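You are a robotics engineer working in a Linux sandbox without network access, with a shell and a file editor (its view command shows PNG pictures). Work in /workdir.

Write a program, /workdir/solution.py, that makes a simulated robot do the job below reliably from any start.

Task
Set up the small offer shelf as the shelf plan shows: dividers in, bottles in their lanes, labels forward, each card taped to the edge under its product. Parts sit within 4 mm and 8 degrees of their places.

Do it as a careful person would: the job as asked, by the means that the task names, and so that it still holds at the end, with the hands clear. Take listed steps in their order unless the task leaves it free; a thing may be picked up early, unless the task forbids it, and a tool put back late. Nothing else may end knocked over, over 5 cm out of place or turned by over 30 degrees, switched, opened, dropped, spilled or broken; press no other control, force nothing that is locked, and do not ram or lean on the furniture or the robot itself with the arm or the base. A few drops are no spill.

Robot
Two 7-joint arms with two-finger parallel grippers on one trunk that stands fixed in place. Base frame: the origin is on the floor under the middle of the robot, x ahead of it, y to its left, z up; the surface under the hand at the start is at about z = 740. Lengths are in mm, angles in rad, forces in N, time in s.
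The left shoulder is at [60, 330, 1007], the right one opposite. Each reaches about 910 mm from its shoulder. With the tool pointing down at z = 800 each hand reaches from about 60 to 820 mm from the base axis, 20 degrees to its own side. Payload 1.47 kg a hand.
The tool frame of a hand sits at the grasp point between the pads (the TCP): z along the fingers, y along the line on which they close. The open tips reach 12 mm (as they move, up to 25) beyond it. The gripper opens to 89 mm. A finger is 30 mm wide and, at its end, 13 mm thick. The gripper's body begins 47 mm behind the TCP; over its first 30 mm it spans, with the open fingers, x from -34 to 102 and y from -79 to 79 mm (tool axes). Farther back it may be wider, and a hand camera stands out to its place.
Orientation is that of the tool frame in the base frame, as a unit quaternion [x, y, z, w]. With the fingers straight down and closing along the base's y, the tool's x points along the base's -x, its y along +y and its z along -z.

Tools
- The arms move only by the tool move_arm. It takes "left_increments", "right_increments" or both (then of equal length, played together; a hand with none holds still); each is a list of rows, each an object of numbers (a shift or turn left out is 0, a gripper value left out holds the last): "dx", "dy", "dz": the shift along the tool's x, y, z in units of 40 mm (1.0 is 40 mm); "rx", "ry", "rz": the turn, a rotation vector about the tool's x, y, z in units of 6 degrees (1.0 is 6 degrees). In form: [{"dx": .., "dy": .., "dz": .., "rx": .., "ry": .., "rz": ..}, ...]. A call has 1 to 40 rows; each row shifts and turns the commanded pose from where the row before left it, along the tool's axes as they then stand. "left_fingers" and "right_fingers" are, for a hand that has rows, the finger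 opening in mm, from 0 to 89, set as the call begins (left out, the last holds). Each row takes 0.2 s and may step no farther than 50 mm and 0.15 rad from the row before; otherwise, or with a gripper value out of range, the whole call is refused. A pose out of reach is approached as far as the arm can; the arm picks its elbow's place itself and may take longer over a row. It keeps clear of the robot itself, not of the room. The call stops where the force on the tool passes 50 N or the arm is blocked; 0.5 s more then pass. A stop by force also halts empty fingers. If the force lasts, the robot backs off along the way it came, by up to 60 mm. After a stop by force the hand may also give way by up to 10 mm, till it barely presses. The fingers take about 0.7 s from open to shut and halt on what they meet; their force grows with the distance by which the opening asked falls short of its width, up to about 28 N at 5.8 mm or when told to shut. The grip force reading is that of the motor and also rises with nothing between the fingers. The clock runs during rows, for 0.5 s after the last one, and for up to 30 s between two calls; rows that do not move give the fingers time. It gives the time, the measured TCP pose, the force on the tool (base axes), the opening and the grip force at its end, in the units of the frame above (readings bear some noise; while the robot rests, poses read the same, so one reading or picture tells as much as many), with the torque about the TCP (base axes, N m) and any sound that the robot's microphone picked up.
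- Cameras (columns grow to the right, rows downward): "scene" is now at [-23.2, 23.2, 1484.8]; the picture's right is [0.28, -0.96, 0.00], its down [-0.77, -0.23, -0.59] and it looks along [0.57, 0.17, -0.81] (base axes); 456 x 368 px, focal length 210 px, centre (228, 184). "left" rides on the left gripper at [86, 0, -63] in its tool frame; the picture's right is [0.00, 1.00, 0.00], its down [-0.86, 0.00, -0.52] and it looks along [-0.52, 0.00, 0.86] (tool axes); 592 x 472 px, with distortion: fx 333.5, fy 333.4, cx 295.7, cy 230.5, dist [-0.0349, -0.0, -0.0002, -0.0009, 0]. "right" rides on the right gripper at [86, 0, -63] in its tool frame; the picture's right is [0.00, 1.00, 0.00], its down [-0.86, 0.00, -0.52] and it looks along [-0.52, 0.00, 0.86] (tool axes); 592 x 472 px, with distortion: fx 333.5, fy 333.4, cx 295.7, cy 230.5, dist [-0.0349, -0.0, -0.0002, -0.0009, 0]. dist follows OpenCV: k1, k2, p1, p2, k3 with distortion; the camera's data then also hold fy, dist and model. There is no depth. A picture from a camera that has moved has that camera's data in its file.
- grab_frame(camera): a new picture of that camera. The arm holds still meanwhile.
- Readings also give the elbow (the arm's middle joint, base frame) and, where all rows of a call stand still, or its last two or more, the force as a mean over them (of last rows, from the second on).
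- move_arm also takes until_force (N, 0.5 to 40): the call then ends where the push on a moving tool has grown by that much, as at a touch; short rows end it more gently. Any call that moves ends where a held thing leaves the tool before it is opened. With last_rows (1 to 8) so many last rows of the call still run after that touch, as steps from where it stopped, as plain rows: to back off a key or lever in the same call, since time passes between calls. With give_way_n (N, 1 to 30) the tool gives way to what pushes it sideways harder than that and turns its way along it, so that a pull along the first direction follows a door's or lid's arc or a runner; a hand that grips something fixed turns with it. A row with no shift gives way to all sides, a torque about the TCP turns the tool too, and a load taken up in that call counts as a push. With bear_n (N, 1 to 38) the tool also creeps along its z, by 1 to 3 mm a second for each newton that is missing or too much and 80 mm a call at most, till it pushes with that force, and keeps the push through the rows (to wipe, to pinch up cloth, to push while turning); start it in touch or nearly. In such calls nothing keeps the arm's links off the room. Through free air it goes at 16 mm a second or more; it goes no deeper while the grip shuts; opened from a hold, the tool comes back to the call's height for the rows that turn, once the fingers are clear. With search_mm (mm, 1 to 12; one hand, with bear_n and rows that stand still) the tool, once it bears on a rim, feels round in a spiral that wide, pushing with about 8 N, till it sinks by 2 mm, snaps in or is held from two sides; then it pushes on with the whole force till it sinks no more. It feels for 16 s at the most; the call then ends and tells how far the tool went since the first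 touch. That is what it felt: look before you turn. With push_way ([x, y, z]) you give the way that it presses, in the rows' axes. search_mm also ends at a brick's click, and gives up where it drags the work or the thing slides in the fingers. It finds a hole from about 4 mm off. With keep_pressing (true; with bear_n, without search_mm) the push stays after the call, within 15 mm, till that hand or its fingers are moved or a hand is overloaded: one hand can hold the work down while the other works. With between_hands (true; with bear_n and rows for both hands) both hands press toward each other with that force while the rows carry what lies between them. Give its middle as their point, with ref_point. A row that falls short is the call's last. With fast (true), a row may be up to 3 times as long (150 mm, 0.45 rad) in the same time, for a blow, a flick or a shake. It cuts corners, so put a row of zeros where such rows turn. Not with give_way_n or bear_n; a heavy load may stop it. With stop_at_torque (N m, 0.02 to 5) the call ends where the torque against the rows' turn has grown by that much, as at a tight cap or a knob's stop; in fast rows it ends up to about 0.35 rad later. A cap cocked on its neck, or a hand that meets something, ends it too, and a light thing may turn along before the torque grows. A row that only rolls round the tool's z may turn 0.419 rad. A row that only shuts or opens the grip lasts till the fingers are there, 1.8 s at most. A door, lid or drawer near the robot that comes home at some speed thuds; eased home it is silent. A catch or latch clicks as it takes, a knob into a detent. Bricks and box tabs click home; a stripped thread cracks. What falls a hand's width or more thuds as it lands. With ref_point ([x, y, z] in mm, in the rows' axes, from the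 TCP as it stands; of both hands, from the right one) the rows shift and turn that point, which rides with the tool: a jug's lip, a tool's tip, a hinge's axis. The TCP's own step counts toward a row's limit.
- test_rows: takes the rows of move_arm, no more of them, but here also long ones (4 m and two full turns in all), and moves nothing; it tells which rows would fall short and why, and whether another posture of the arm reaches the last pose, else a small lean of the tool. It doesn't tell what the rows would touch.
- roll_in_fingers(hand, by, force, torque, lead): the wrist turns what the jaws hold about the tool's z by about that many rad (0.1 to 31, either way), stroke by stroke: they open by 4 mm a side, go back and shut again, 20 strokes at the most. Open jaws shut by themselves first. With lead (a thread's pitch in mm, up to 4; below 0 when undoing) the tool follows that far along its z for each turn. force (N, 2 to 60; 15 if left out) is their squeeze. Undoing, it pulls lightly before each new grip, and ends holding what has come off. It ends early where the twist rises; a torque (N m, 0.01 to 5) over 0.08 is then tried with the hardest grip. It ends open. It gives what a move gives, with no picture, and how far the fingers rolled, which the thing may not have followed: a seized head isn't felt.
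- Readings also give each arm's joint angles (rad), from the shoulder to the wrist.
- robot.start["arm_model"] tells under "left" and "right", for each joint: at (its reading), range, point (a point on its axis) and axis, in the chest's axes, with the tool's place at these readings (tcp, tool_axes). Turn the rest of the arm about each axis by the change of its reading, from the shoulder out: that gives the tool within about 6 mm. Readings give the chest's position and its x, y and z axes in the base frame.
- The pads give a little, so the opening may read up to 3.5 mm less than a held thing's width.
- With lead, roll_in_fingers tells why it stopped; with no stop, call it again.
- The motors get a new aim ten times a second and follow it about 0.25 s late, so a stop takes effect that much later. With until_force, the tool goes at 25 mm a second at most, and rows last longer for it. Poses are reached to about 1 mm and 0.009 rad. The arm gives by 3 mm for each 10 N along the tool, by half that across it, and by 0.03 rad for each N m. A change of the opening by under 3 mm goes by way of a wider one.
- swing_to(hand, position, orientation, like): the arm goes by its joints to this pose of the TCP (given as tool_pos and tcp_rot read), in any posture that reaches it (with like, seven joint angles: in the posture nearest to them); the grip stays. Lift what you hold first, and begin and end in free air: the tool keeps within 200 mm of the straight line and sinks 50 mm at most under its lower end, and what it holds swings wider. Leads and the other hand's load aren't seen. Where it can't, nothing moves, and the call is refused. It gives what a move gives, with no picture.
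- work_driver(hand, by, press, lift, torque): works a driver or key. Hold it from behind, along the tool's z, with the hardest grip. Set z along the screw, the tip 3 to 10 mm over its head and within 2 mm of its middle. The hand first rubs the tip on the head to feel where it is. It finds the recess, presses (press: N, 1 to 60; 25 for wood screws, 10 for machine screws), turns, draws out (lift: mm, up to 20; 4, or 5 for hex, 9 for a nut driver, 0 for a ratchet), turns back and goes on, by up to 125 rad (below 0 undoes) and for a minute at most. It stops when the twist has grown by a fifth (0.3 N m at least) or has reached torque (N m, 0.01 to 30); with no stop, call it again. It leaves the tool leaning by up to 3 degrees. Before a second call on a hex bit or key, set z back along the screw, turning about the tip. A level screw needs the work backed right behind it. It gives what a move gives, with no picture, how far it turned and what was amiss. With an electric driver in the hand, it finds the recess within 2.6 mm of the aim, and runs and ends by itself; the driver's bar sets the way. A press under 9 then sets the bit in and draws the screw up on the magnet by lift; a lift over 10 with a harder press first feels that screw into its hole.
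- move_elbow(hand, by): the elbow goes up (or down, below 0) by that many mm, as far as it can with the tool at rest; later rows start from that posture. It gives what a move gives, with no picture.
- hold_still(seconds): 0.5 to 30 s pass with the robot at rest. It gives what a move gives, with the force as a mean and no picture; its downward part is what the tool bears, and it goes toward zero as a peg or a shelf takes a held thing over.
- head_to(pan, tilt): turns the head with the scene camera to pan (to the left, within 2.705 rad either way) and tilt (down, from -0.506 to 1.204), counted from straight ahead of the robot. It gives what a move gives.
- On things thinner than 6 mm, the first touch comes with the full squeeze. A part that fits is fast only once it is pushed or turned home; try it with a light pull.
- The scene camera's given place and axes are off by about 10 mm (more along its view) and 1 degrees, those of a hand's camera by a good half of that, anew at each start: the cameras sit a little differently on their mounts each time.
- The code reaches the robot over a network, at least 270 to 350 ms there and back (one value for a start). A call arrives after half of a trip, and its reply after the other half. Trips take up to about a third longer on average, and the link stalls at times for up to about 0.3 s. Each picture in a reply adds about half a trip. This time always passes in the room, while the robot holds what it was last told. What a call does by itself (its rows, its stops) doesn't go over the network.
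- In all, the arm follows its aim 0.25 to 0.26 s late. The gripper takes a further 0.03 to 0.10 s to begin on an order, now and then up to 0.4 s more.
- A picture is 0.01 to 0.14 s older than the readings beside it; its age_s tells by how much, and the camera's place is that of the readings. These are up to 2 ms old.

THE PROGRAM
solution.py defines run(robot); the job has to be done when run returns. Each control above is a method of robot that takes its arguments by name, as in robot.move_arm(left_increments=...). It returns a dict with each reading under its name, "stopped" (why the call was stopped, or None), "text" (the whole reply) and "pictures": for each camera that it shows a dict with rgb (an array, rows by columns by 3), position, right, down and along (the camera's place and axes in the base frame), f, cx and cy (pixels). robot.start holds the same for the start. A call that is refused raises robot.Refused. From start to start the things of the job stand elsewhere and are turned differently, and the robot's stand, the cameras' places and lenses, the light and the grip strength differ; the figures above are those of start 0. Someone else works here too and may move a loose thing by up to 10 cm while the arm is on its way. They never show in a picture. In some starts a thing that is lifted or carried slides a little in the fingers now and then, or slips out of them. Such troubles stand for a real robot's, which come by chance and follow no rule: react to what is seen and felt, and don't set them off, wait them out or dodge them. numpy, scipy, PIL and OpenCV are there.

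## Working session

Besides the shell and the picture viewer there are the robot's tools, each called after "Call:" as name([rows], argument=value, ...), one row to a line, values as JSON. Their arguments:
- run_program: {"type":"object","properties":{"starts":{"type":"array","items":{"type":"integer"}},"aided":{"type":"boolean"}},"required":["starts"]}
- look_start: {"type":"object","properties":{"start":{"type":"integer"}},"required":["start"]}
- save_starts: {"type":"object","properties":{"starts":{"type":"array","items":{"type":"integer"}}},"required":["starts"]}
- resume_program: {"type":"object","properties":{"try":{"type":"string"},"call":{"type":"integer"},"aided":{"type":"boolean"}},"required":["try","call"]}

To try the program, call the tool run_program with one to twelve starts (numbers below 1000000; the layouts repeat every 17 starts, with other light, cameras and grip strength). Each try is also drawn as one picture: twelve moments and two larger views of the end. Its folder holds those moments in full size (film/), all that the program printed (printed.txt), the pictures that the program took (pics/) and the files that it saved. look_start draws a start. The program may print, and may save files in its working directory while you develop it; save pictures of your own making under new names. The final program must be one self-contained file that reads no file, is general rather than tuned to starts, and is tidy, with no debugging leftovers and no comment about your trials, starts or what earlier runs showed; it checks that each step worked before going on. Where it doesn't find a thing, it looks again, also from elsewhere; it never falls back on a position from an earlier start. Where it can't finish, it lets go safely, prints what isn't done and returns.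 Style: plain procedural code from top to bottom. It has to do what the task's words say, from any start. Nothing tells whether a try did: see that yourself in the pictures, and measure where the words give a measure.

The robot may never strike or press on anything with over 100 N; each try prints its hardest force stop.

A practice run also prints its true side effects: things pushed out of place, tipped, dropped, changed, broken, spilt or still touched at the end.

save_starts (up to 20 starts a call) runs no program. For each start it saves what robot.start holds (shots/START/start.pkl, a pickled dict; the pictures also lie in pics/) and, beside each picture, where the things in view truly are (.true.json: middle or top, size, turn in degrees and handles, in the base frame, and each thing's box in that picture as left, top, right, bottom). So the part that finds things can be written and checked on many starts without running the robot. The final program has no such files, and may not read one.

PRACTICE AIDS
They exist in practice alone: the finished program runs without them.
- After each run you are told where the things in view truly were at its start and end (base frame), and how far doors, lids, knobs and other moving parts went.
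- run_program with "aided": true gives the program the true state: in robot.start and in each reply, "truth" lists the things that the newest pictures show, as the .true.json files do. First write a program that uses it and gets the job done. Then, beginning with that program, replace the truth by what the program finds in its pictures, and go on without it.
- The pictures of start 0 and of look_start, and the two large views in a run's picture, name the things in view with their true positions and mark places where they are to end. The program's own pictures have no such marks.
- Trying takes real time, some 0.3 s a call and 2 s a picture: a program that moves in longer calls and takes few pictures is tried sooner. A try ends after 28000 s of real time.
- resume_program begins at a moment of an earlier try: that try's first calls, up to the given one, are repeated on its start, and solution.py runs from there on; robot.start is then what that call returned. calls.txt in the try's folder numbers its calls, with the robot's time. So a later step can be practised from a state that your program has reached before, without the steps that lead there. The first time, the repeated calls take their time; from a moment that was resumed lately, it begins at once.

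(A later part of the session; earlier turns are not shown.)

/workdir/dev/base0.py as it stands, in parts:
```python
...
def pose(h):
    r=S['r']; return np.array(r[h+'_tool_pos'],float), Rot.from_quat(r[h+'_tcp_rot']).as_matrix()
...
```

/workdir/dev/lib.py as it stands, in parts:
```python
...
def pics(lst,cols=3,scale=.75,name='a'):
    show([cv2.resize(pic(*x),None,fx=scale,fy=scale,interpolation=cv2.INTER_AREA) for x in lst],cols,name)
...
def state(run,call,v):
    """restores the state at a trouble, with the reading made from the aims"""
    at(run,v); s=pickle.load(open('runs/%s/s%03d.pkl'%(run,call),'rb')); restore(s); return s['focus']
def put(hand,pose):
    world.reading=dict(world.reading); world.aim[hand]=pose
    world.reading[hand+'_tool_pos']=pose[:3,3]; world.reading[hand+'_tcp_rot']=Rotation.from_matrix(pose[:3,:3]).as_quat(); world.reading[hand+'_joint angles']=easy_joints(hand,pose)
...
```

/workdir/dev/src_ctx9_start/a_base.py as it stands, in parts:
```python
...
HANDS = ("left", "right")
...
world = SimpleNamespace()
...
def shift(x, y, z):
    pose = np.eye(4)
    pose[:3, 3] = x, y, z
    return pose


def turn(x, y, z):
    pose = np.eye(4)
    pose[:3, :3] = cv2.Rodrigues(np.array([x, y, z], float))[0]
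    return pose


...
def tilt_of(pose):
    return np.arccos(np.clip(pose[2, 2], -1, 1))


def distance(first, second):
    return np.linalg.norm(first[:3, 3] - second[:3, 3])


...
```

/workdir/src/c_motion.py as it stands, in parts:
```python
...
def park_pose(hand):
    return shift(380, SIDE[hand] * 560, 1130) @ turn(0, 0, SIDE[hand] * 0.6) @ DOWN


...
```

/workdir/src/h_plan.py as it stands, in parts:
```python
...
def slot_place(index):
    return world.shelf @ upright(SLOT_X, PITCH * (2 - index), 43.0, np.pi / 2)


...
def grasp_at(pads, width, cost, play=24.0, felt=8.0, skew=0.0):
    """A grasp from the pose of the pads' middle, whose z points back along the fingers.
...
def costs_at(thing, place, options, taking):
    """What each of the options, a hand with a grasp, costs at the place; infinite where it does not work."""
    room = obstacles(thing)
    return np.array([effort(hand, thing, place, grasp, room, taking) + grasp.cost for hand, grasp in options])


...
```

Call:
run_program(starts=[59,60,57,52,53,54], aided=true)

```text
start 59: the program ran to its end; ended at 2215 s after 769 calls; force stops 0; side effects: none; picture: runs/029_start59/film.png
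truly, at the start (base frame, mm): shelf divider middle [490.0, -492.0, 775.0], turned -3.0 degrees; shelf divider middle [540.0, -495.0, 775.0], turned -3.0 degrees; shelf divider middle [590.0, -498.0, 775.0], turned -3.0 degrees; shelf divider middle [640.0, -501.0, 775.0], turned -3.0 degrees; shelf divider middle [690.0, -504.0, 775.0], turned -3.0 degrees; small floor wash bottle middle [577.0, 263.0, 816.0], turned -180.0 degrees; small floor wash bottle middle [600.0, 194.0, 816.0], turned 87.0 degrees; small surface cleaner bottle middle [721.0, 300.0, 816.0], turned 26.0 degrees; small surface cleaner bottle middle [402.0, 251.0, 816.0], turned -80.0 degrees; small bath cleaner bottle middle [845.0, 171.0, 816.0], turned -166.0 degrees; small bath cleaner bottle middle [698.0, 72.0, 817.0], turned -25.0 degrees; small toilet gel bottle middle [461.0, 116.0, 816.0], turned 158.0 degrees; small toilet gel bottle middle [694.0, 220.0, 816.0], turned -85.0 degrees; floor wash card middle [471.0, -223.0, 778.0], turned -98.0 degrees; surface cleaner card middle [502.0, -1.0, 778.0], turned -98.0 degrees; bath cleaner card middle [456.0, -334.0, 778.0], turned -98.0 degrees
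truly, at the end (base frame, mm): shelf divider middle [598.0, -324.0, 860.0], turned 90.0 degrees; shelf divider middle [600.0, -216.0, 860.0], turned 90.0 degrees; shelf divider middle [600.0, -108.0, 860.0], turned 90.0 degrees; shelf divider middle [598.0, 108.0, 860.0], turned -90.0 degrees; shelf divider middle [599.0, 1.0, 860.0], turned -90.0 degrees; small floor wash bottle middle [598.0, 54.0, 921.0], turned -90.0 degrees; small floor wash bottle middle [642.0, 53.0, 921.0], turned -93.0 degrees; small surface cleaner bottle middle [597.0, -55.0, 921.0], turned -90.0 degrees; small surface cleaner bottle middle [642.0, -55.0, 921.0], turned -89.0 degrees; small bath cleaner bottle middle [597.0, -163.0, 921.0], turned -90.0 degrees; small bath cleaner bottle middle [642.0, -162.0, 921.0], turned -91.0 degrees; small toilet gel bottle middle [642.0, -270.0, 921.0], turned -90.0 degrees; small toilet gel bottle middle [599.0, -270.0, 921.0], turned -90.0 degrees; floor wash card middle [519.0, 55.0, 819.0], turned -90.0 degrees; surface cleaner card middle [519.0, -53.0, 819.0], turned -90.0 degrees; bath cleaner card middle [520.0, -163.0, 819.0], turned -90.0 degrees
  v27 load divider 0.87 [  1.   1. -10.] [0. 0. 0.]
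DROP c247 toilet gel bottle [-139.   79.   -5.] 11 35
660 s c248 v70: dropped on purpose
  v73 locate toilet gel bottle ([423.0, 63.0, 757.0], 91)
  v73 locate bath cleaner card no
  v78 locate bath cleaner card ([454.0, -332.0, 778.0], 1)
  v116 load toilet gel bottle 0.82 [ 1. -4. -0.] [-2.  0. -1.]
1778 s c604 v172: the toilet gel card is not between the fingers
  v177 locate toilet gel card ([483.0, -111.0, 778.0], 1)
The shelf is set up.
[dev] real 3915 s, cpu 575 s, calls 769, pictures 211, clock 2215

start 60: the program ran to its end; ended at 1731 s after 618 calls; force stops 0; side effects: none; picture: runs/029_start60/film.png
truly, at the start (base frame, mm): shelf divider middle [375.0, -354.0, 775.0], turned -13.0 degrees; shelf divider middle [423.0, -365.0, 775.0], turned -13.0 degrees; shelf divider middle [472.0, -377.0, 775.0], turned -13.0 degrees; shelf divider middle [521.0, -388.0, 775.0], turned -13.0 degrees; shelf divider middle [569.0, -399.0, 775.0], turned -13.0 degrees; small floor wash bottle middle [611.0, 116.0, 816.0], turned -55.0 degrees; small floor wash bottle middle [502.0, 329.0, 816.0], turned 158.0 degrees; small surface cleaner bottle middle [578.0, 358.0, 816.0], turned -77.0 degrees; small surface cleaner bottle middle [396.0, 89.0, 816.0], turned -124.0 degrees; small bath cleaner bottle middle [685.0, 260.0, 816.0], turned 11.0 degrees; small bath cleaner bottle middle [319.0, 390.0, 816.0], turned -142.0 degrees; small toilet gel bottle middle [401.0, 331.0, 816.0], turned -155.0 degrees; small toilet gel bottle middle [362.0, 220.0, 816.0], turned -161.0 degrees; floor wash card middle [265.0, 29.0, 778.0], turned -91.0 degrees; surface cleaner card middle [269.0, 253.0, 778.0], turned -91.0 degrees; bath cleaner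 card middle [263.0, -83.0, 778.0], turned -91.0 degrees
truly, at the end (base frame, mm): shelf divider middle [499.0, -224.0, 860.0], turned -90.0 degrees; shelf divider middle [499.0, -8.0, 860.0], turned -90.0 degrees; shelf divider middle [498.0, -116.0, 860.0], turned -90.0 degrees; shelf divider middle [498.0, 208.0, 860.0], turned 90.0 degrees; shelf divider middle [499.0, 100.0, 860.0], turned -90.0 degrees; small floor wash bottle middle [542.0, 153.0, 921.0], turned -89.0 degrees; small floor wash bottle middle [496.0, 152.0, 921.0], turned -90.0 degrees; small surface cleaner bottle middle [498.0, 45.0, 921.0], turned -89.0 degrees; small surface cleaner bottle middle [541.0, 46.0, 921.0], turned -90.0 degrees; small bath cleaner bottle middle [541.0, -62.0, 921.0], turned -90.0 degrees; small bath cleaner bottle middle [499.0, -62.0, 921.0], turned -89.0 degrees; small toilet gel bottle middle [496.0, -171.0, 921.0], turned -91.0 degrees; small toilet gel bottle middle [541.0, -171.0, 921.0], turned -90.0 degrees; floor wash card middle [420.0, 153.0, 820.0], turned -90.0 degrees; surface cleaner card middle [420.0, 45.0, 820.0], turned -90.0 degrees; bath cleaner card middle [419.0, -63.0, 819.0], turned -90.0 degrees
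DROP c262 toilet gel bottle [-47. -35. -61.] 26 46
720 s c263 v78: dropped on purpose
  v81 locate toilet gel bottle ([372.0, -44.0, 816.0], 0)
1010 s c359 v108: no way is found to move the surface cleaner bottle
The shelf is set up.
[dev] real 3289 s, cpu 607 s, calls 618, pictures 170, clock 1731

start 57: the program ran to its end; ended at 2104 s after 718 calls; force stops 0; side effects: none; picture: runs/029_start57/film.png
truly, at the start (base frame, mm): shelf divider middle [470.0, -372.0, 775.0], turned 17.0 degrees; shelf divider middle [518.0, -357.0, 775.0], turned 17.0 degrees; shelf divider middle [566.0, -343.0, 775.0], turned 17.0 degrees; shelf divider middle [614.0, -328.0, 775.0], turned 17.0 degrees; shelf divider middle [661.0, -313.0, 775.0], turned 17.0 degrees; small floor wash bottle middle [451.0, -108.0, 816.0], turned -91.0 degrees; small floor wash bottle middle [791.0, 323.0, 816.0], turned 40.0 degrees; small surface cleaner bottle middle [326.0, 389.0, 816.0], turned 67.0 degrees; small surface cleaner bottle middle [652.0, 54.0, 816.0], turned 14.0 degrees; small bath cleaner bottle middle [654.0, 346.0, 816.0], turned -110.0 degrees; small bath cleaner bottle middle [429.0, 170.0, 816.0], turned 153.0 degrees; small toilet gel bottle middle [419.0, 291.0, 816.0], turned 139.0 degrees; small toilet gel bottle middle [499.0, 322.0, 816.0], turned -112.0 degrees; floor wash card middle [338.0, -118.0, 778.0], turned -89.0 degrees; surface cleaner card middle [335.0, 106.0, 778.0], turned -89.0 degrees; bath cleaner card middle [339.0, -230.0, 778.0], turned -89.0 degrees
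truly, at the end (base frame, mm): shelf divider middle [550.0, -223.0, 860.0], turned 90.0 degrees; shelf divider middle [549.0, -116.0, 860.0], turned 90.0 degrees; shelf divider middle [549.0, 208.0, 860.0], turned 90.0 degrees; shelf divider middle [548.0, 103.0, 860.0], turned 90.0 degrees; shelf divider middle [548.0, -7.0, 860.0], turned 90.0 degrees; small floor wash bottle middle [591.0, 155.0, 921.0], turned -91.0 degrees; small floor wash bottle middle [547.0, 155.0, 921.0], turned -91.0 degrees; small surface cleaner bottle middle [547.0, 44.0, 921.0], turned -90.0 degrees; small surface cleaner bottle middle [593.0, 45.0, 921.0], turned -90.0 degrees; small bath cleaner bottle middle [548.0, -63.0, 921.0], turned -90.0 degrees; small bath cleaner bottle middle [591.0, -62.0, 921.0], turned -91.0 degrees; small toilet gel bottle middle [593.0, -171.0, 921.0], turned -90.0 degrees; small toilet gel bottle middle [547.0, -170.0, 921.0], turned -89.0 degrees; floor wash card middle [469.0, 153.0, 820.0], turned -90.0 degrees; surface cleaner card middle [469.0, 43.0, 819.0], turned -90.0 degrees; bath cleaner card middle [470.0, -62.0, 819.0], turned -90.0 degrees
  v20 load divider 0.91 [-0.  1. -7.] [-2. -0. -0.]
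  v48 load divider 0.83 [ -1.  -1. -26.] [0. 1. 0.]
DROP c185 surface cleaner bottle [124.  29.  80.] 20 28
534 s c186 v54: dropped on purpose
  v57 locate surface cleaner bottle no
  v60 locate surface cleaner bottle no
  v63 locate surface cleaner bottle no
  v66 locate surface cleaner bottle no
  v69 locate surface cleaner bottle no
  v72 locate surface cleaner bottle ([476.0, 64.0, 859.0], 89)
  v76 load surface cleaner bottle 0.85 [ 84. -21.  33.] [-10. -39.   0.]
803 s c244 v76: the surface cleaner bottle has slid too far in the fingers
  v78 load surface cleaner bottle 0.79 [-2. -1. -5.] [-0.  1. -0.]
  v182 load surface cleaner card 0.81 [-0.  0. -3.] [-11.  -1.   0.]
2040 s c702 v193: no way is found to move the divider
2047 s c704 v194: no way is found to move the divider
2047 s c704 v194: no way is found to move the divider
2047 s c704 v194: no way is found to move the divider
2047 s c704 v194: no way is found to move the divider
2058 s c706 v195: no way is found to move the divider
Not done, out of place: divider
[dev] real 3508 s, cpu 501 s, calls 718, pictures 199, clock 2104

start 52: the program ran to its end; ended at 1756 s after 606 calls; force stops 0; side effects: none; picture: runs/029_start52/film.png
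truly, at the start (base frame, mm): shelf divider middle [445.0, -400.0, 775.0], turned 4.0 degrees; shelf divider middle [495.0, -397.0, 775.0], turned 4.0 degrees; shelf divider middle [545.0, -394.0, 775.0], turned 4.0 degrees; shelf divider middle [595.0, -391.0, 775.0], turned 4.0 degrees; shelf divider middle [645.0, -388.0, 775.0], turned 4.0 degrees; small floor wash bottle middle [364.0, 212.0, 816.0], turned -143.0 degrees; small floor wash bottle middle [736.0, 375.0, 816.0], turned -62.0 degrees; small surface cleaner bottle middle [438.0, 293.0, 816.0], turned 36.0 degrees; small surface cleaner bottle middle [392.0, -19.0, 816.0], turned 139.0 degrees; small bath cleaner bottle middle [651.0, 268.0, 816.0], turned -141.0 degrees; small bath cleaner bottle middle [314.0, 299.0, 816.0], turned -54.0 degrees; small toilet gel bottle middle [554.0, 333.0, 816.0], turned 147.0 degrees; small toilet gel bottle middle [625.0, 170.0, 816.0], turned 23.0 degrees; floor wash card middle [279.0, -187.0, 778.0], turned -95.0 degrees; surface cleaner card middle [300.0, 36.0, 778.0], turned -95.0 degrees; bath cleaner card middle [268.0, -299.0, 778.0], turned -95.0 degrees
truly, at the end (base frame, mm): shelf divider middle [500.0, -116.0, 860.0], turned 90.0 degrees; shelf divider middle [499.0, -8.0, 860.0], turned 90.0 degrees; shelf divider middle [499.0, -224.0, 860.0], turned -90.0 degrees; shelf divider middle [499.0, 208.0, 860.0], turned -90.0 degrees; shelf divider middle [499.0, 100.0, 860.0], turned -90.0 degrees; small floor wash bottle middle [542.0, 152.0, 921.0], turned -89.0 degrees; small floor wash bottle middle [497.0, 153.0, 921.0], turned -90.0 degrees; small surface cleaner bottle middle [497.0, 46.0, 921.0], turned -89.0 degrees; small surface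 cleaner bottle middle [541.0, 45.0, 921.0], turned -90.0 degrees; small bath cleaner bottle middle [497.0, -64.0, 921.0], turned -90.0 degrees; small bath cleaner bottle middle [541.0, -63.0, 921.0], turned -91.0 degrees; small toilet gel bottle middle [498.0, -171.0, 921.0], turned -91.0 degrees; small toilet gel bottle middle [541.0, -169.0, 921.0], turned -90.0 degrees; floor wash card middle [419.0, 154.0, 818.0], turned -90.0 degrees; surface cleaner card middle [419.0, 45.0, 819.0], turned -90.0 degrees; bath cleaner card middle [420.0, -63.0, 819.0], turned -90.0 degrees
700 s c258 v78: no way is found to move the toilet gel bottle
741 s c261 v79: no way is found to move the bath cleaner bottle
The shelf is set up.
[dev] real 3903 s, cpu 1006 s, calls 606, pictures 165, clock 1756

start 53: the program ran to its end; ended at 2185 s after 771 calls; force stops 0; side effects: none; picture: runs/029_start53/film.png
truly, at the start (base frame, mm): shelf divider middle [465.0, -544.0, 775.0], turned 8.0 degrees; shelf divider middle [515.0, -537.0, 775.0], turned 8.0 degrees; shelf divider middle [564.0, -529.0, 775.0], turned 8.0 degrees; shelf divider middle [614.0, -522.0, 775.0], turned 8.0 degrees; shelf divider middle [663.0, -515.0, 775.0], turned 8.0 degrees; small floor wash bottle middle [837.0, 144.0, 816.0], turned -13.0 degrees; small floor wash bottle middle [675.0, 231.0, 816.0], turned -88.0 degrees; small surface cleaner bottle middle [583.0, 155.0, 816.0], turned 153.0 degrees; small surface cleaner bottle middle [750.0, 122.0, 816.0], turned -58.0 degrees; small bath cleaner bottle middle [576.0, 221.0, 816.0], turned -170.0 degrees; small bath cleaner bottle middle [464.0, 23.0, 816.0], turned 129.0 degrees; small toilet gel bottle middle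 [427.0, 190.0, 816.0], turned -91.0 degrees; small toilet gel bottle middle [398.0, 113.0, 816.0], turned 144.0 degrees; floor wash card middle [386.0, -233.0, 778.0], turned -87.0 degrees; surface cleaner card middle [373.0, -9.0, 778.0], turned -87.0 degrees; bath cleaner card middle [393.0, -344.0, 778.0], turned -87.0 degrees
truly, at the end (base frame, mm): shelf divider middle [598.0, -374.0, 860.0], turned 90.0 degrees; shelf divider middle [599.0, -266.0, 860.0], turned 90.0 degrees; shelf divider middle [598.0, -158.0, 860.0], turned 90.0 degrees; shelf divider middle [600.0, 58.0, 860.0], turned 90.0 degrees; shelf divider middle [600.0, -50.0, 860.0], turned 90.0 degrees; small floor wash bottle middle [598.0, 4.0, 921.0], turned -89.0 degrees; small floor wash bottle middle [641.0, 5.0, 921.0], turned -90.0 degrees; small surface cleaner bottle middle [642.0, -105.0, 921.0], turned -90.0 degrees; small surface cleaner bottle middle [597.0, -106.0, 921.0], turned -89.0 degrees; small bath cleaner bottle middle [643.0, -212.0, 921.0], turned -89.0 degrees; small bath cleaner bottle middle [597.0, -212.0, 921.0], turned -89.0 degrees; small toilet gel bottle middle [643.0, -321.0, 921.0], turned -90.0 degrees; small toilet gel bottle middle [599.0, -321.0, 921.0], turned -90.0 degrees; floor wash card middle [519.0, 4.0, 819.0], turned -90.0 degrees; surface cleaner card middle [520.0, -104.0, 820.0], turned -90.0 degrees; bath cleaner card middle [520.0, -212.0, 819.0], turned -90.0 degrees
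  v34 load divider 0.81 [-0.  1. -6.] [-0. -0.  0.]
  v41 load divider 0.83 [  0.  -4. -36.] [12.  0. -0.]
540 s c193 v54: a move was stopped: stopped in row 7 (right hand): the held thing left the tool; the commanded pose is now the
  v57 locate bath cleaner bottle ([465.0, 15.0, 816.0], 0)
706 s c251 v70: the toilet gel bottle is not between the fingers
  v73 locate toilet gel bottle ([397.0, 114.0, 816.0], 0)
DROP c310 toilet gel bottle [ 40. 289.  -3.] 13 41
899 s c311 v83: dropped on purpose
  v86 locate toilet gel bottle no
  v89 locate toilet gel bottle ([647.0, 120.0, 758.0], 90)
  v93 locate toilet gel bottle ([547.0, 181.0, 758.0], 90)
The shelf is set up.
[dev] real 3662 s, cpu 512 s, calls 771, pictures 203, clock 2185

start 54: the program ran to its end; ended at 1584 s after 600 calls; force stops 0; side effects: none; picture: runs/029_start54/film.png
truly, at the start (base frame, mm): shelf divider middle [424.0, -273.0, 775.0], turned -9.0 degrees; shelf divider middle [473.0, -280.0, 775.0], turned -9.0 degrees; shelf divider middle [523.0, -288.0, 775.0], turned -9.0 degrees; shelf divider middle [572.0, -296.0, 775.0], turned -9.0 degrees; shelf divider middle [622.0, -304.0, 775.0], turned -9.0 degrees; small floor wash bottle middle [622.0, 160.0, 816.0], turned 12.0 degrees; small floor wash bottle middle [785.0, 373.0, 816.0], turned -17.0 degrees; small surface cleaner bottle middle [656.0, 320.0, 816.0], turned -124.0 degrees; small surface cleaner bottle middle [550.0, 475.0, 816.0], turned -66.0 degrees; small bath cleaner bottle middle [477.0, 413.0, 816.0], turned 66.0 degrees; small bath cleaner bottle middle [386.0, 388.0, 816.0], turned 94.0 degrees; small toilet gel bottle middle [328.0, 472.0, 816.0], turned -12.0 degrees; small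 toilet gel bottle middle [363.0, 219.0, 816.0], turned 46.0 degrees; floor wash card middle [266.0, 22.0, 778.0], turned -88.0 degrees; surface cleaner card middle [260.0, 246.0, 778.0], turned -88.0 degrees; bath cleaner card middle [269.0, -90.0, 778.0], turned -88.0 degrees
truly, at the end (base frame, mm): shelf divider middle [497.0, 308.0, 860.0], turned 90.0 degrees; shelf divider middle [498.0, 92.0, 860.0], turned 90.0 degrees; shelf divider middle [499.0, -16.0, 860.0], turned -90.0 degrees; shelf divider middle [499.0, -124.0, 860.0], turned 90.0 degrees; shelf divider middle [498.0, 200.0, 860.0], turned 90.0 degrees; small floor wash bottle middle [542.0, 252.0, 921.0], turned -90.0 degrees; small floor wash bottle middle [499.0, 254.0, 921.0], turned -90.0 degrees; small surface cleaner bottle middle [541.0, 145.0, 921.0], turned -90.0 degrees; small surface cleaner bottle middle [496.0, 145.0, 921.0], turned -88.0 degrees; small bath cleaner bottle middle [497.0, 37.0, 921.0], turned -90.0 degrees; small bath cleaner bottle middle [543.0, 37.0, 921.0], turned -91.0 degrees; small toilet gel bottle middle [498.0, -72.0, 921.0], turned -89.0 degrees; small toilet gel bottle middle [543.0, -70.0, 921.0], turned -90.0 degrees; floor wash card middle [419.0, 252.0, 819.0], turned -90.0 degrees; surface cleaner card middle [419.0, 145.0, 820.0], turned -90.0 degrees; bath cleaner card middle [419.0, 38.0, 819.0], turned -90.0 degrees
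  v144 load toilet gel card 0.84 [-0.  1. -6.] [19. -0. -0.]
The shelf is set up.
[dev] real 2894 s, cpu 322 s, calls 600, pictures 164, clock 1584
```

```bash
cd /workdir; grep -n "review divider" runs/029_start57/moves.txt | awk '$4=="divider"' | cut -c1-170 | tail -45 | grep -v " 0.00 "; echo; sed -n '/^243 /,/^252 /p' runs/029_start53/moves.txt | cut -c1-220; echo; sed -n '/^594 /,/^606 /p' runs/029_start59/moves.txt | cut -c1-220; grep "v73 review bath cleaner card" runs/029_start59/moves.txt
```

```text
242:## v57 review divider 0.92 [88 42 47] [92 43 48] d [ 7.33  1.44 -0.21] [ 0.    8.33 -0.21] mid [547.3  102.68 859.65]
243:## v57 review divider 0.89 [103  96  15] [108 103  19] d [0.29 0.58 0.11] [ 0.01 -0.31  0.15] mid [548.54 207.42 859.77]
244:## v57 review divider 0.93 [103  35  94] [107  37  95] d [-0.06  0.    0.04] [0.02 0.02 0.02] mid [ 548.84 -116.64  860.21]
245:## v57 review divider 0.90 [85 77 83] [93 81 87] d [-1.14  0.02  0.11] [-0.    0.09 -0.09] mid [548.6   -7.59 860.22]
246:## v57 review divider 0.52 [15  0  0] [17  0  2] d [-7.69 -0.72 -0.54] [-0.13 -8.58  1.68] mid [ 551.43 -227.64  859.39]
265:## v60 review divider 0.91 [72 86 24] [74 88 28] d [ 6.85 -0.08 -0.47] [-0.03  8.49 -0.27] mid [548.84 102.13 859.4 ]
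266:## v60 review divider 0.61 [30  8  0] [39 13  0] d [0.51 1.43 0.01] [-0.   -0.06  0.26] mid [547.7  207.51 859.67]
267:## v60 review divider 0.87 [19 35 89] [24 39 92] d [-0.41 -0.37  0.1 ] [-0.   -0.2  -0.04] mid [ 549.22 -116.88  860.27]
268:## v60 review divider 0.77 [56  0 11] [63  1 13] d [-1.12  0.22 -0.09] [-0.01  0.01 -0.21] mid [548.79  -7.65 860.02]
269:## v60 review divider 0.59 [13  0 13] [18  0 16] d [-5.96 -1.32  0.01] [-0.   -0.    6.95] mid [ 552.04 -230.01  859.63]
289:## v63 review divider 0.83 [ 0 46 72] [ 0 51 82] d [ 7.32  2.18 -0.54] [ 0.    8.52 -0.05] mid [546.57 102.58 859.34]
290:## v63 review divider 0.74 [ 0  1 61] [ 0  2 72] d [-0.06  1.96  0.  ] [ 0.   -0.03  0.1 ] mid [547.16 206.92 859.67]
291:## v63 review divider 0.88 [46 28 75] [53 31 76] d [ 0.6   0.01 -0.13] [ 0.   -0.11 -0.01] mid [ 548.84 -115.92  860.03]
292:## v63 review divider 0.92 [45 98 76] [ 47 103  78] d [-1.38 -0.59 -0.35] [-0.    0.17 -0.13] mid [547.98  -7.31 859.75]
293:## v63 review divider 0.73 [53  0  0] [63  0  0] d [ 2.24  2.42 -0.01] [ 0.    0.03 -0.21] mid [ 548.27 -221.84  859.62]
314:## v66 review divider 0.79 [35 54 28] [40 69 30] d [5.43 0.58 0.12] [0.05 8.49 0.67] mid [548.19 100.72 860.  ]
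315:## v66 review divider 0.86 [76 42 20] [77 45 29] d [-0.07  2.18  0.12] [ 0.   -0.06  0.2 ] mid [546.94 206.93 859.79]
316:## v66 review divider 0.17 [0 2 0] [0 2 0] d [ 7.72 -1.97 -0.54] [-0.39  8.59 -5.13] mid [ 550.82 -112.96  859.91]
317:## v66 review divider 0.51 [ 0 20  0] [ 0 29  0] d [ 0.54 -1.58  0.  ] [-0.    0.01 -2.44] mid [547.    -9.32 860.12]
337:## v69 review divider 0.80 [68 11  0] [74 15  0] d [ 7.91  0.92 -0.53] [ 0.    8.41 -0.07] mid [547.82 103.22 859.33]
338:## v69 review divider 0.91 [69 48 58] [71 49 62] d [ 0.43 -0.25  0.04] [ 0.02 -0.23  0.22] mid [549.37 207.52 859.69]
340:## v69 review divider 0.59 [22  0  0] [27  0  0] d [-1.3   0.89 -0.  ] [-0.   -0.03 -0.09] mid [549.47  -7.49 860.1 ]
362:## v72 review divider 0.38 [0 0 6] [0 0 6] d [ 0.96 -2.62 -0.  ] [ 0.    0.   -3.54] mid [551.39 100.32 859.58]
364:## v72 review divider 0.88 [45 18 68] [49 21 69] d [-0.45  0.21 -0.09] [-0.01 -0.29  0.01] mid [ 548.65 -116.88  860.08]
365:## v72 review divider 0.84 [ 0  0 64] [ 0  0 66] d [0.55 0.45 0.  ] [ 0.    0.06 -0.22] mid [549.03  -9.3  860.12]
366:## v72 review divider 0.94 [107  67  40] [110  67  41] d [0.2  0.8  0.41] [-0.02  0.03 -0.08] mid [ 549.91 -223.87  860.03]
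937:## v192 review divider 0.90 [23 64 57 33] [28 65 59 35] d [7.19 1.51 0.51] [-0.26  7.55 -0.21] mid [547.36 102.91 860.31]
938:## v192 review divider 0.83 [39 28  0  0] [42 29  0  0] d [0.15 0.82 1.  ] [-0.3  -0.04 -0.15] mid [548.45 207.16 860.66]
939:## v192 review divider 0.88 [53 24 34 30] [53 32 34 32] d [ 0.22 -0.69 -0.78] [ 0.24 -0.61  0.11] mid [ 549.43 -116.07  859.39]
940:## v192 review divider 0.92 [55 29 70 45] [55 32 74 45] d [-1.35 -0.41 -0.25] [-0.27  0.82  0.06] mid [548.03  -7.04 859.85]
941:## v192 review divider 0.72 [ 1  0  0 28] [ 2  0  0 28] d [ 0.05  0.09 -0.08] [ 0.08  0.11 -0.02] mid [ 550.57 -224.07  859.54]
988:## v199 review divider 0.77 [24 55 51 14] [27 64 55 31] d [-3.93  4.21  3.39] [ 0.73 -0.28  0.97] mid [552.77 103.67 859.56]
989:## v199 review divider 0.78 [36 26  0  0] [38 28  3  0] d [0.3  0.82 1.03] [-0.24 -0.07 -0.15] mid [548.42 207.32 860.69]
990:## v199 review divider 0.86 [52 20 34 31] [52 32 34 31] d [-0.04 -0.5  -0.42] [ 0.03 -0.06 -0.03] mid [ 549.91 -116.07  858.97]
991:## v199 review divider 0.90 [57 27 66 54] [57 31 73 55] d [-0.12  0.38 -0.44] [-0.1   0.16  0.01] mid [548.36  -6.83 859.42]
992:## v199 review divider 0.76 [ 4  0  0 27] [ 4  0  0 27] d [ 0.07 -0.43 -0.2 ] [-0.4  -0.14 -0.09] mid [ 551.32 -223.92  859.43]

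243 swing_to t=683.9 l 0 [ 376.4  559.7 1131.4] w 39.3 F [0.6, 0.0, -0.2] q [-0.6, -0.3, -0.0, 1.8, -0.0, 1.6, -0.0]  
244 move_arm t=692.2 r 19 [394.7 115.8 958.9] w 50.5 F [-0.6, -0.3, -0.7] q [-1.3, -0.6, 2.0, 1.7, 0.5, 1.3, 1.0]  
245 pic v70 right ['take', 'move_thing', 'move_thing']
## v70 confirm toilet gel bottle 0.89 [ 92 141 105] [104 146 119] d [-0.52 -0.16  0.13] [-0.03  0.04  4.38] mid [397.28 112.99 816.09]
246 move_arm t=696.4 r 3 [393.8 116.1 942.5] w 50.5 F [-0.2, -0.6, -0.7] q [-1.3, -0.6, 2.0, 1.7, 0.6, 1.2, 0.9]  
247 move_arm t=697.8 r 3 [398.1 112.6 937.6] w 50.5 F [-0.4, 0.5, -0.8] q [-1.3, -0.6, 2.0, 1.7, 0.6, 1.2, 0.9]  
248 move_arm t=700.7 r 10 [397.2 113.8 898.3] w 50.5 F [-0.1, 0.7, 0.3] q [-1.4, -0.6, 2.1, 1.8, 0.6, 1.1, 0.9]  
249 move_arm t=702.1 r 3 [397.3 112.6 896. ] w 50.5 F [0.6, 0.6, -0.4] q [-1.3, -0.6, 2.1, 1.8, 0.6, 1.1, 0.9]  
250 move_arm t=704.2 r 4 [397.3 112.5 896. ] w 26.0 F [0.7, 0.3, -0.8] q [-1.4, -0.6, 2.1, 1.8, 0.6, 1.1, 0.9]  
251 move_arm t=706.2 r 6 [397.5 113.4 924.6] w 0.0 F [-0.2, -0.6, -0.3] q [-1.3, -0.6, 2.0, 1.7, 0.6, 1.2, 0.9]  
## TROUBLE the toilet gel bottle is not between the fingers
252 move_arm t=708.0 r 3 [397.4 113.4 924.4] w 38.8 F [-0.3, 0.7, 0.1] q [-1.3, -0.6, 2.0, 1.7, 0.6, 1.2, 0.9]  

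594 move_arm t=1754.5 r 32 [ 425.  -135.1  894.1] w 39.2 F [-0.4, 0.8, -0.1] q [0.7, -0.3, -0.2, 2.7, 0.2, 0.3, -2.4]  
595 pic v171 right ['look_from', 'look_at_face', 'view_face']
## v171 confirm toilet gel card 0.76 [55 92 51] [ 57 101  94] d [-0.59 -0.29  0.14] [-0.03 -0.5  -0.21] mid [ 484.17 -111.8   777.89]
596 move_arm t=1763.3 r 16 [ 480.1 -110.7  888.1] w 24.5 F [0.8, -0.3, -0.2] q [0.5, 0.1, -0.0, 2.2, -0.0, 0.8, -0.9]  
597 pic v172 right ['take', 'move_thing', 'move_thing']
## v172 confirm toilet gel card 0.68 [86 44 49] [101  92  59] d [ 1.44 -0.23 -0.31] [-0.    2.01  0.43] mid [ 484.47 -112.09  777.62]
598 move_arm t=1768.4 r 5 [ 484.6 -111.8  839.9] w 24.5 F [0.6, -0.7, 0.1] q [0.5, 0.2, -0.0, 2.2, -0.0, 0.7, -0.9]  
599 move_arm t=1769.8 r 3 [ 484.6 -111.8  841.2] w 24.5 F [-0.3, 0.4, 0.3] q [0.5, 0.2, -0.0, 2.2, 0.0, 0.7, -1.0]  
600 move_arm t=1771.3 r 3 [ 483.4 -111.8  840.9] w 24.5 F [0.0, 1.0, -0.7] q [0.5, 0.2, -0.0, 2.2, -0.0, 0.7, -1.0]  
601 move_arm t=1773.0 r 5 [ 485.7 -111.6  828.2] w 24.5 F [-0.8, -0.6, 1.0] q [0.5, 0.2, -0.0, 2.2, -0.0, 0.7, -0.9] stopped in row 5 (right hand): the force on the tool changed by as much as was asked; the commanded pos
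602 move_arm t=1774.5 r 3 [ 483.5 -112.4  830.4] w 24.5 F [0.3, 0.3, 0.4] q [0.5, 0.2, -0.0, 2.2, -0.0, 0.7, -0.9]  
603 move_arm t=1775.9 r 3 [ 483.7 -111.5  829.1] w 24.5 F [-0.1, 0.1, -1.3] q [0.5, 0.2, -0.0, 2.2, -0.0, 0.7, -1.0]  
604 move_arm t=1777.7 r 3 [ 485.6 -111.3  833.9] w 0.0 F [-0.1, -1.6, 7.7] q [0.5, 0.2, -0.0, 2.2, -0.0, 0.7, -1.0]  
## TROUBLE the toilet gel card is not between the fingers
605 move_arm t=1779.6 r 2 [ 485.7 -111.   835.4] w 12.9 F [0.2, -1.8, 3.8] q [0.5, 0.2, -0.0, 2.2, -0.0, 0.7, -1.0]  
606 move_arm t=1782.1 r 8 [ 483.5 -111.6  889.6] w 12.9 F [-0.7, 0.3, 0.3] q [0.5, 0.1, 0.0, 2.2, -0.0, 0.9, -1.0]  
## v73 review bath cleaner card 0.72 [ 0 56 40] [ 0 70 54] d [ 0.67 -2.36 -0.01] [ 0.01 -0.07 -1.23] mid [ 454.06 -332.93  777.93]
```

```bash
cd /workdir; export OMP_NUM_THREADS=1; sed -n '/^225 /,/^262 /p' runs/029_start57/moves.txt | grep -v review | cut -c1-200; grep "locate v[567]" runs/029_start57/moves.txt; python3 - <<'E'
exec(open('/workdir/dev/lib.py').read())
pics([('029_start57',i) for i in (55,56,57,61,63,70,72,73,74,76,78,190)],4,.7)
E
```

```text
225 move_arm t=723.5 r 22 [ 524.4 -366.8  972.2] w 16.8 F [0.8, -0.8, 0.1] q [1.0, -0.8, -1.1, 2.7, 0.7, -0.1, -1.9]  
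226 pic v70 right ['look_from', 'look', 'look_round']
227 move_elbow t=726.7 r 0 [ 524.6 -366.4  971.8] w 16.8 F [-0.3, 0.1, 0.2] q [0.1, -0.3, -0.3, 2.6, 1.7, 0.4, -2.5]  ['right hand out of reach, approached as far as the arm can: row 1']
228 move_arm t=729.9 r 11 [ 658.4 -277.4 1060.4] w 16.8 F [-0.1, -0.7, -0.3] q [-0.1, 0.1, 0.2, 1.8, -0.1, 0.9, -0.4]  
229 pic v71 right ['look_from', 'look', 'look_round']
230 move_arm t=733.8 r 11 [ 651.5 -418.2 1054.7] w 16.8 F [-0.5, -0.6, 0.7] q [-0.3, 0.1, 0.1, 1.8, 0.5, 0.9, -0.4]  
231 pic v72 right ['look_from', 'look', 'look_round']
## locate v72 surface cleaner bottle 0.50 0.65 ([476.1, 64.4, 858.6], 89)
## MOVE surface cleaner bottle [75.8  44.14 13.35] -> [121.  54.   0.]
232 move_arm t=760.5 r 12 [527.2 -76.2 957.9] w 16.8 F [-0.7, 0.1, 0.5] q [-0.1, 0.1, 0.3, 2.2, 1.2, 0.9, -0.7]  
233 pic v73 right ['look_from', 'look_at_face', 'view_face']
## v73 confirm surface cleaner bottle 0.77 [119  38  78] [134  68  94] d [-3.   -3.03  4.7 ] [-0.19 -0.27 10.03] mid [472.53  68.03 862.57]
234 move_arm t=777.5 r 38 [346.9 108.2 898.6] w 50.7 F [-0.3, -0.5, 0.5] q [0.6, 0.5, 0.9, 2.1, -1.4, 1.5, -0.4]  
235 pic v74 right ['take', 'move_thing', 'move_thing']
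## v74 confirm surface cleaner bottle 0.87 [63 79 98] [ 68  94 104] d [-1.78  1.15 -1.27] [0.13 1.02 0.06] mid [473.34  66.62 862.93]
236 move_arm t=781.6 r 3 [361.5 103.3 888.8] w 50.7 F [0.2, -0.3, -0.3] q [0.6, 0.5, 0.9, 2.1, -1.5, 1.5, -0.4]  
237 move_arm t=784.7 r 11 [399.   94.5 868.9] w 50.7 F [0.3, 0.9, -0.6] q [0.5, 0.6, 0.8, 2.1, -1.6, 1.5, -0.4]  
238 move_arm t=786.3 r 3 [398.5  95.1 869.2] w 50.7 F [0.1, -0.5, -0.3] q [0.5, 0.6, 0.8, 2.1, -1.6, 1.5, -0.4]  
239 move_arm t=788.4 r 4 [398.6  95.1 869.2] w 25.7 F [0.4, 0.3, 0.7] q [0.5, 0.6, 0.8, 2.1, -1.6, 1.5, -0.4]  
240 move_arm t=790.5 r 6 [398.4  95.5 896.2] w 25.7 F [0.7, 0.7, -2.4] q [0.5, 0.5, 0.9, 2.1, -1.5, 1.4, -0.4]  
241 move_arm t=798.9 r 36 [ 494.3   44.9 1055.1] w 25.7 F [0.7, 0.1, -1.6] q [0.2, 0.2, 0.8, 1.7, -0.7, 1.1, 1.4]  
242 move_arm t=803.1 l 15 [ 676.5  160.  1048. ] w 38.5 F [0.0, 0.6, -0.4] q [-0.2, 0.7, 0.5, 1.0, 0.4, 1.5, 0.1]  
243 pic v75 left ['look_from', 'look_at_face', 'set_down']
244 pic v76 right ['set_down', 'set_down', 'deliver']
## v76 load surface cleaner bottle 0.85 [138  73] [149  90] d [ 83.7  -21.49  32.68] [-10.1  -39.04   0.03] mid [537.16  33.91 990.33]
## TROUBLE the surface cleaner bottle has slid too far in the fingers
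245 move_arm t=815.9 r 6 [ 494.7   45.8 1080.7] w 25.7 F [-0.5, 0.3, -3.1] q [0.2, 0.2, 0.8, 1.7, -0.7, 1.2, 1.4]  
246 move_arm t=819.9 l 15 [ 380.2  559.7 1127.4] w 38.5 F [0.3, -0.6, 1.4] q [-0.7, -0.3, 0.1, 1.9, 0.0, 1.6, -0.0]  
247 move_arm t=822.7 r 9 [ 508.5   42.2 1052.5] w 25.7 F [0.0, -0.5, -2.9] q [0.2, 0.6, 0.8, 1.1, -0.3, 1.7, 1.1]  
248 move_arm t=830.9 l 35 [ 390.5  133.1 1040.7] w 38.5 F [0.1, 0.8, -1.0] q [0.4, -0.8, -0.0, 2.8, 0.9, 0.6, -2.8]  
249 pic v77 left ['look_from', 'look_at_face', 'set_down']
250 pic v78 right ['set_down', 'set_down', 'deliver']
## v78 load surface cleaner bottle 0.79 [115 144] [153 164] d [-2.31 -0.58 -5.29] [-0.18  1.08 -0.35] mid [499.61  44.33 969.03]
251 move_arm t=835.4 r 4 [ 522.7   40.9 1027.6] w 25.7 F [-0.4, -1.3, -1.6] q [0.2, 0.6, 0.8, 1.1, -0.3, 1.6, 1.1]  
252 move_arm t=836.8 r 3 [ 523.8   43.6 1028.4] w 25.7 F [0.1, 0.0, -2.6] q [0.2, 0.6, 0.8, 1.1, -0.3, 1.6, 1.1]  
253 move_arm t=839.2 r 7 [ 524.2   44.8 1010.7] w 25.7 F [-0.1, 0.0, -1.6] q [0.2, 0.6, 0.8, 1.2, -0.3, 1.6, 1.1]  
254 move_arm t=841.9 r 15 [ 523.9   44.7 1004.9] w 25.7 F [-0.1, 0.7, -1.0] q [0.1, 0.7, 0.8, 1.2, -0.3, 1.5, 1.1] stopped in row 9 (right hand): the force on the tool changed by as much as was asked;
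255 pic v79 right ['watch', 'stand_bottle', 'set_down']
256 pic v80 left ['watch', 'stand_bottle', 'set_down']
## v80 load surface cleaner bottle 0.79 [114 126] [154 139] d [ 0.12 -0.24  0.18] [ 0.06 -0.09 -0.31] mid [516.4   46.3  921.35]
257 move_arm t=845.9 r 2 [ 524.1   45.  1005.4] w 39.8 F [0.2, 0.3, -0.9] q [0.1, 0.7, 0.8, 1.2, -0.3, 1.5, 1.1]  
258 move_arm t=848.1 r 7 [ 532.2   42.  1064.9] w 39.8 F [0.1, -0.7, -0.1] q [0.2, 0.7, 0.8, 0.9, -0.3, 1.8, 1.1]  
259 pic v81 right ['watch', 'set_down', 'set_down']
260 pic v82 left ['watch', 'set_down', 'set_down']
## v82 confirm surface cleaner bottle 0.85 [144 131] [165 148] d [0.21 0.34 0.39] [ 0.   -0.02  0.09] mid [517.01  46.56 920.68]
## MOVE surface cleaner bottle [46.53 55.31  0.39] -> [121.  54.   0.]
261 move_arm t=854.1 r 17 [ 379.2 -561.7 1129.3] w 39.8 F [0.1, -1.0, 0.4] q [-0.8, -0.3, 0.1, 1.8, 0.0, 1.6, -0.1]  
262 move_arm t=856.5 l 7 [ 425.5  126.6 1009.5] w 38.5 F [-0.3, -1.2, -0.1] q [0.4, -0.6, -0.1, 2.7, 1.1, 0.6, -2.7]  
## locate v57 surface cleaner bottle 0.34 0.59 False
## locate v60 surface cleaner bottle 0.25 0.71 False
## locate v63 surface cleaner bottle 0.27 0.64 False
## locate v66 surface cleaner bottle 0.25 0.64 False
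## locate v69 surface cleaner bottle 0.24 0.53 False
## locate v72 surface cleaner bottle 0.50 0.65 ([476.1, 64.4, 858.6], 89)
```

View /workdir/pics/a.png

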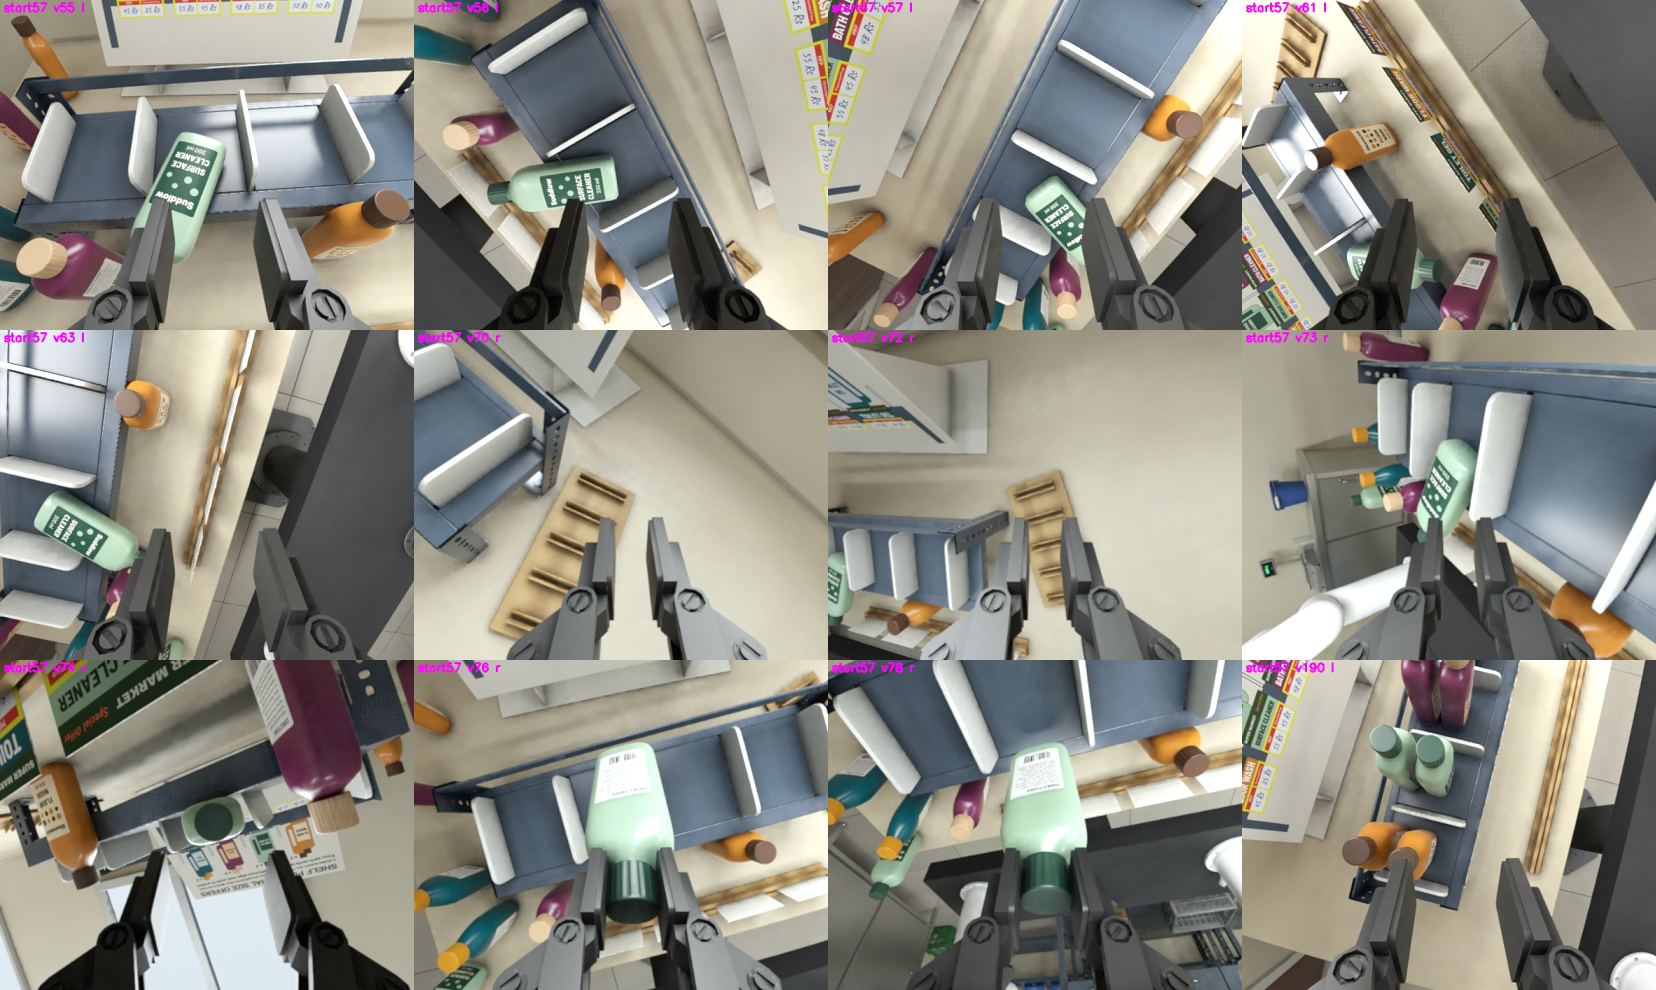

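```bash
cd /workdir; export OMP_NUM_THREADS=1 OPENBLAS_NUM_THREADS=1; cat > /tmp/d4.py <<'E'
exec(open('/workdir/dev/lib.py').read())
t=state('029_start57',702,193)
for h in HANDS: put(h,park_pose(h))
print(t.pose, np.degrees(tilt_of(t.pose)))
for slot in range(5):
  t2=[x for x in world.things if x.kind=='divider' and distance(x.pose,slot_place(slot))<20][0]
  opts=[grasp_at(shift(0, y, z) @ turn(0, 0, spin) @ turn(0, lean, 0), 5, 0, play=play) for y in (-48,-40,40,48) for z in (-10,-18,-25) for spin in (np.pi/2,-np.pi/2) for lean in np.radians((-70,-60,-50,-40,40,50,60,70)) for play in (20,12)]
  options=list(itertools.product(HANDS,opts))
  a=costs_at(t2,t2.pose,options,True); b=costs_at(t2,slot_place(slot)@turn(0,0,np.pi*(t2.pose[1,0]<0)),options,False)
  print(slot,np.isfinite(a).sum(),np.isfinite(b).sum(),np.isfinite(a+b).sum())
  for i in np.argsort(a+b)[:4]:
    if np.isfinite((a+b)[i]): print('  ',options[i][0],(options[i][1].pose@shift(0,0,13))[:3,3],options[i][1].pose[:3,2].round(2)*10,options[i][1].play,a[i].round(1),b[i].round(1))
E
python3 /tmp/d4.py
```

```text
[[  0.   -1.   -0.  555.8]
 [  1.    0.    0.1 110. ]
 [ -0.1  -0.    1.  883.6]
 [  0.    0.    0.    1. ]] 7.677429913064422
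0 100 100 100
   right [  0.  48. -10.] [ 0.  -6.4 -7.7] 12 0.1 0.1
   right [  0.  48. -10.] [ 0.  -6.4 -7.7] 20 0.1 0.1
   right [ -0.  48. -10.] [-0.  -6.4 -7.7] 20 0.1 0.1
   right [ -0.  48. -10.] [-0.  -6.4 -7.7] 12 0.1 0.1
1 42 96 26
   right [  0.  48. -10.] [ 0.  -6.4 -7.7] 12 0.4 0.2
   right [  0.  48. -18.] [ 0.  -6.4 -7.7] 12 0.4 0.2
   right [  0.  48. -10.] [ 0.  -6.4 -7.7] 20 0.4 0.2
   right [  0.  48. -10.] [ 0.  -8.7 -5. ] 12 0.3 0.3
2 96 96 96
   left [  0. -48. -10.] [ 0.   6.4 -7.7] 20 0.2 0.2
   left [  0. -48. -10.] [ 0.   6.4 -7.7] 12 0.2 0.2
   left [ -0. -48. -10.] [-0.   6.4 -7.7] 20 0.2 0.2
   left [ -0. -48. -10.] [-0.   6.4 -7.7] 12 0.2 0.2
3 120 120 120
   left [ -0.  40. -10.] [-0.  -6.4 -7.7] 12 0.2 0.2
   left [  0.  40. -10.] [ 0.  -6.4 -7.7] 12 0.2 0.2
   left [ -0.  40. -18.] [-0.  -6.4 -7.7] 12 0.2 0.2
   left [  0.  40. -18.] [ 0.  -6.4 -7.7] 12 0.2 0.2
4 108 108 108
   left [  0.  48. -10.] [ 0.  -6.4 -7.7] 12 0.1 0.1
   left [  0.  48. -10.] [ 0.  -6.4 -7.7] 20 0.1 0.1
   left [ -0.  48. -10.] [-0.  -6.4 -7.7] 12 0.1 0.1
   left [ -0.  48. -10.] [-0.  -6.4 -7.7] 20 0.1 0.1
```

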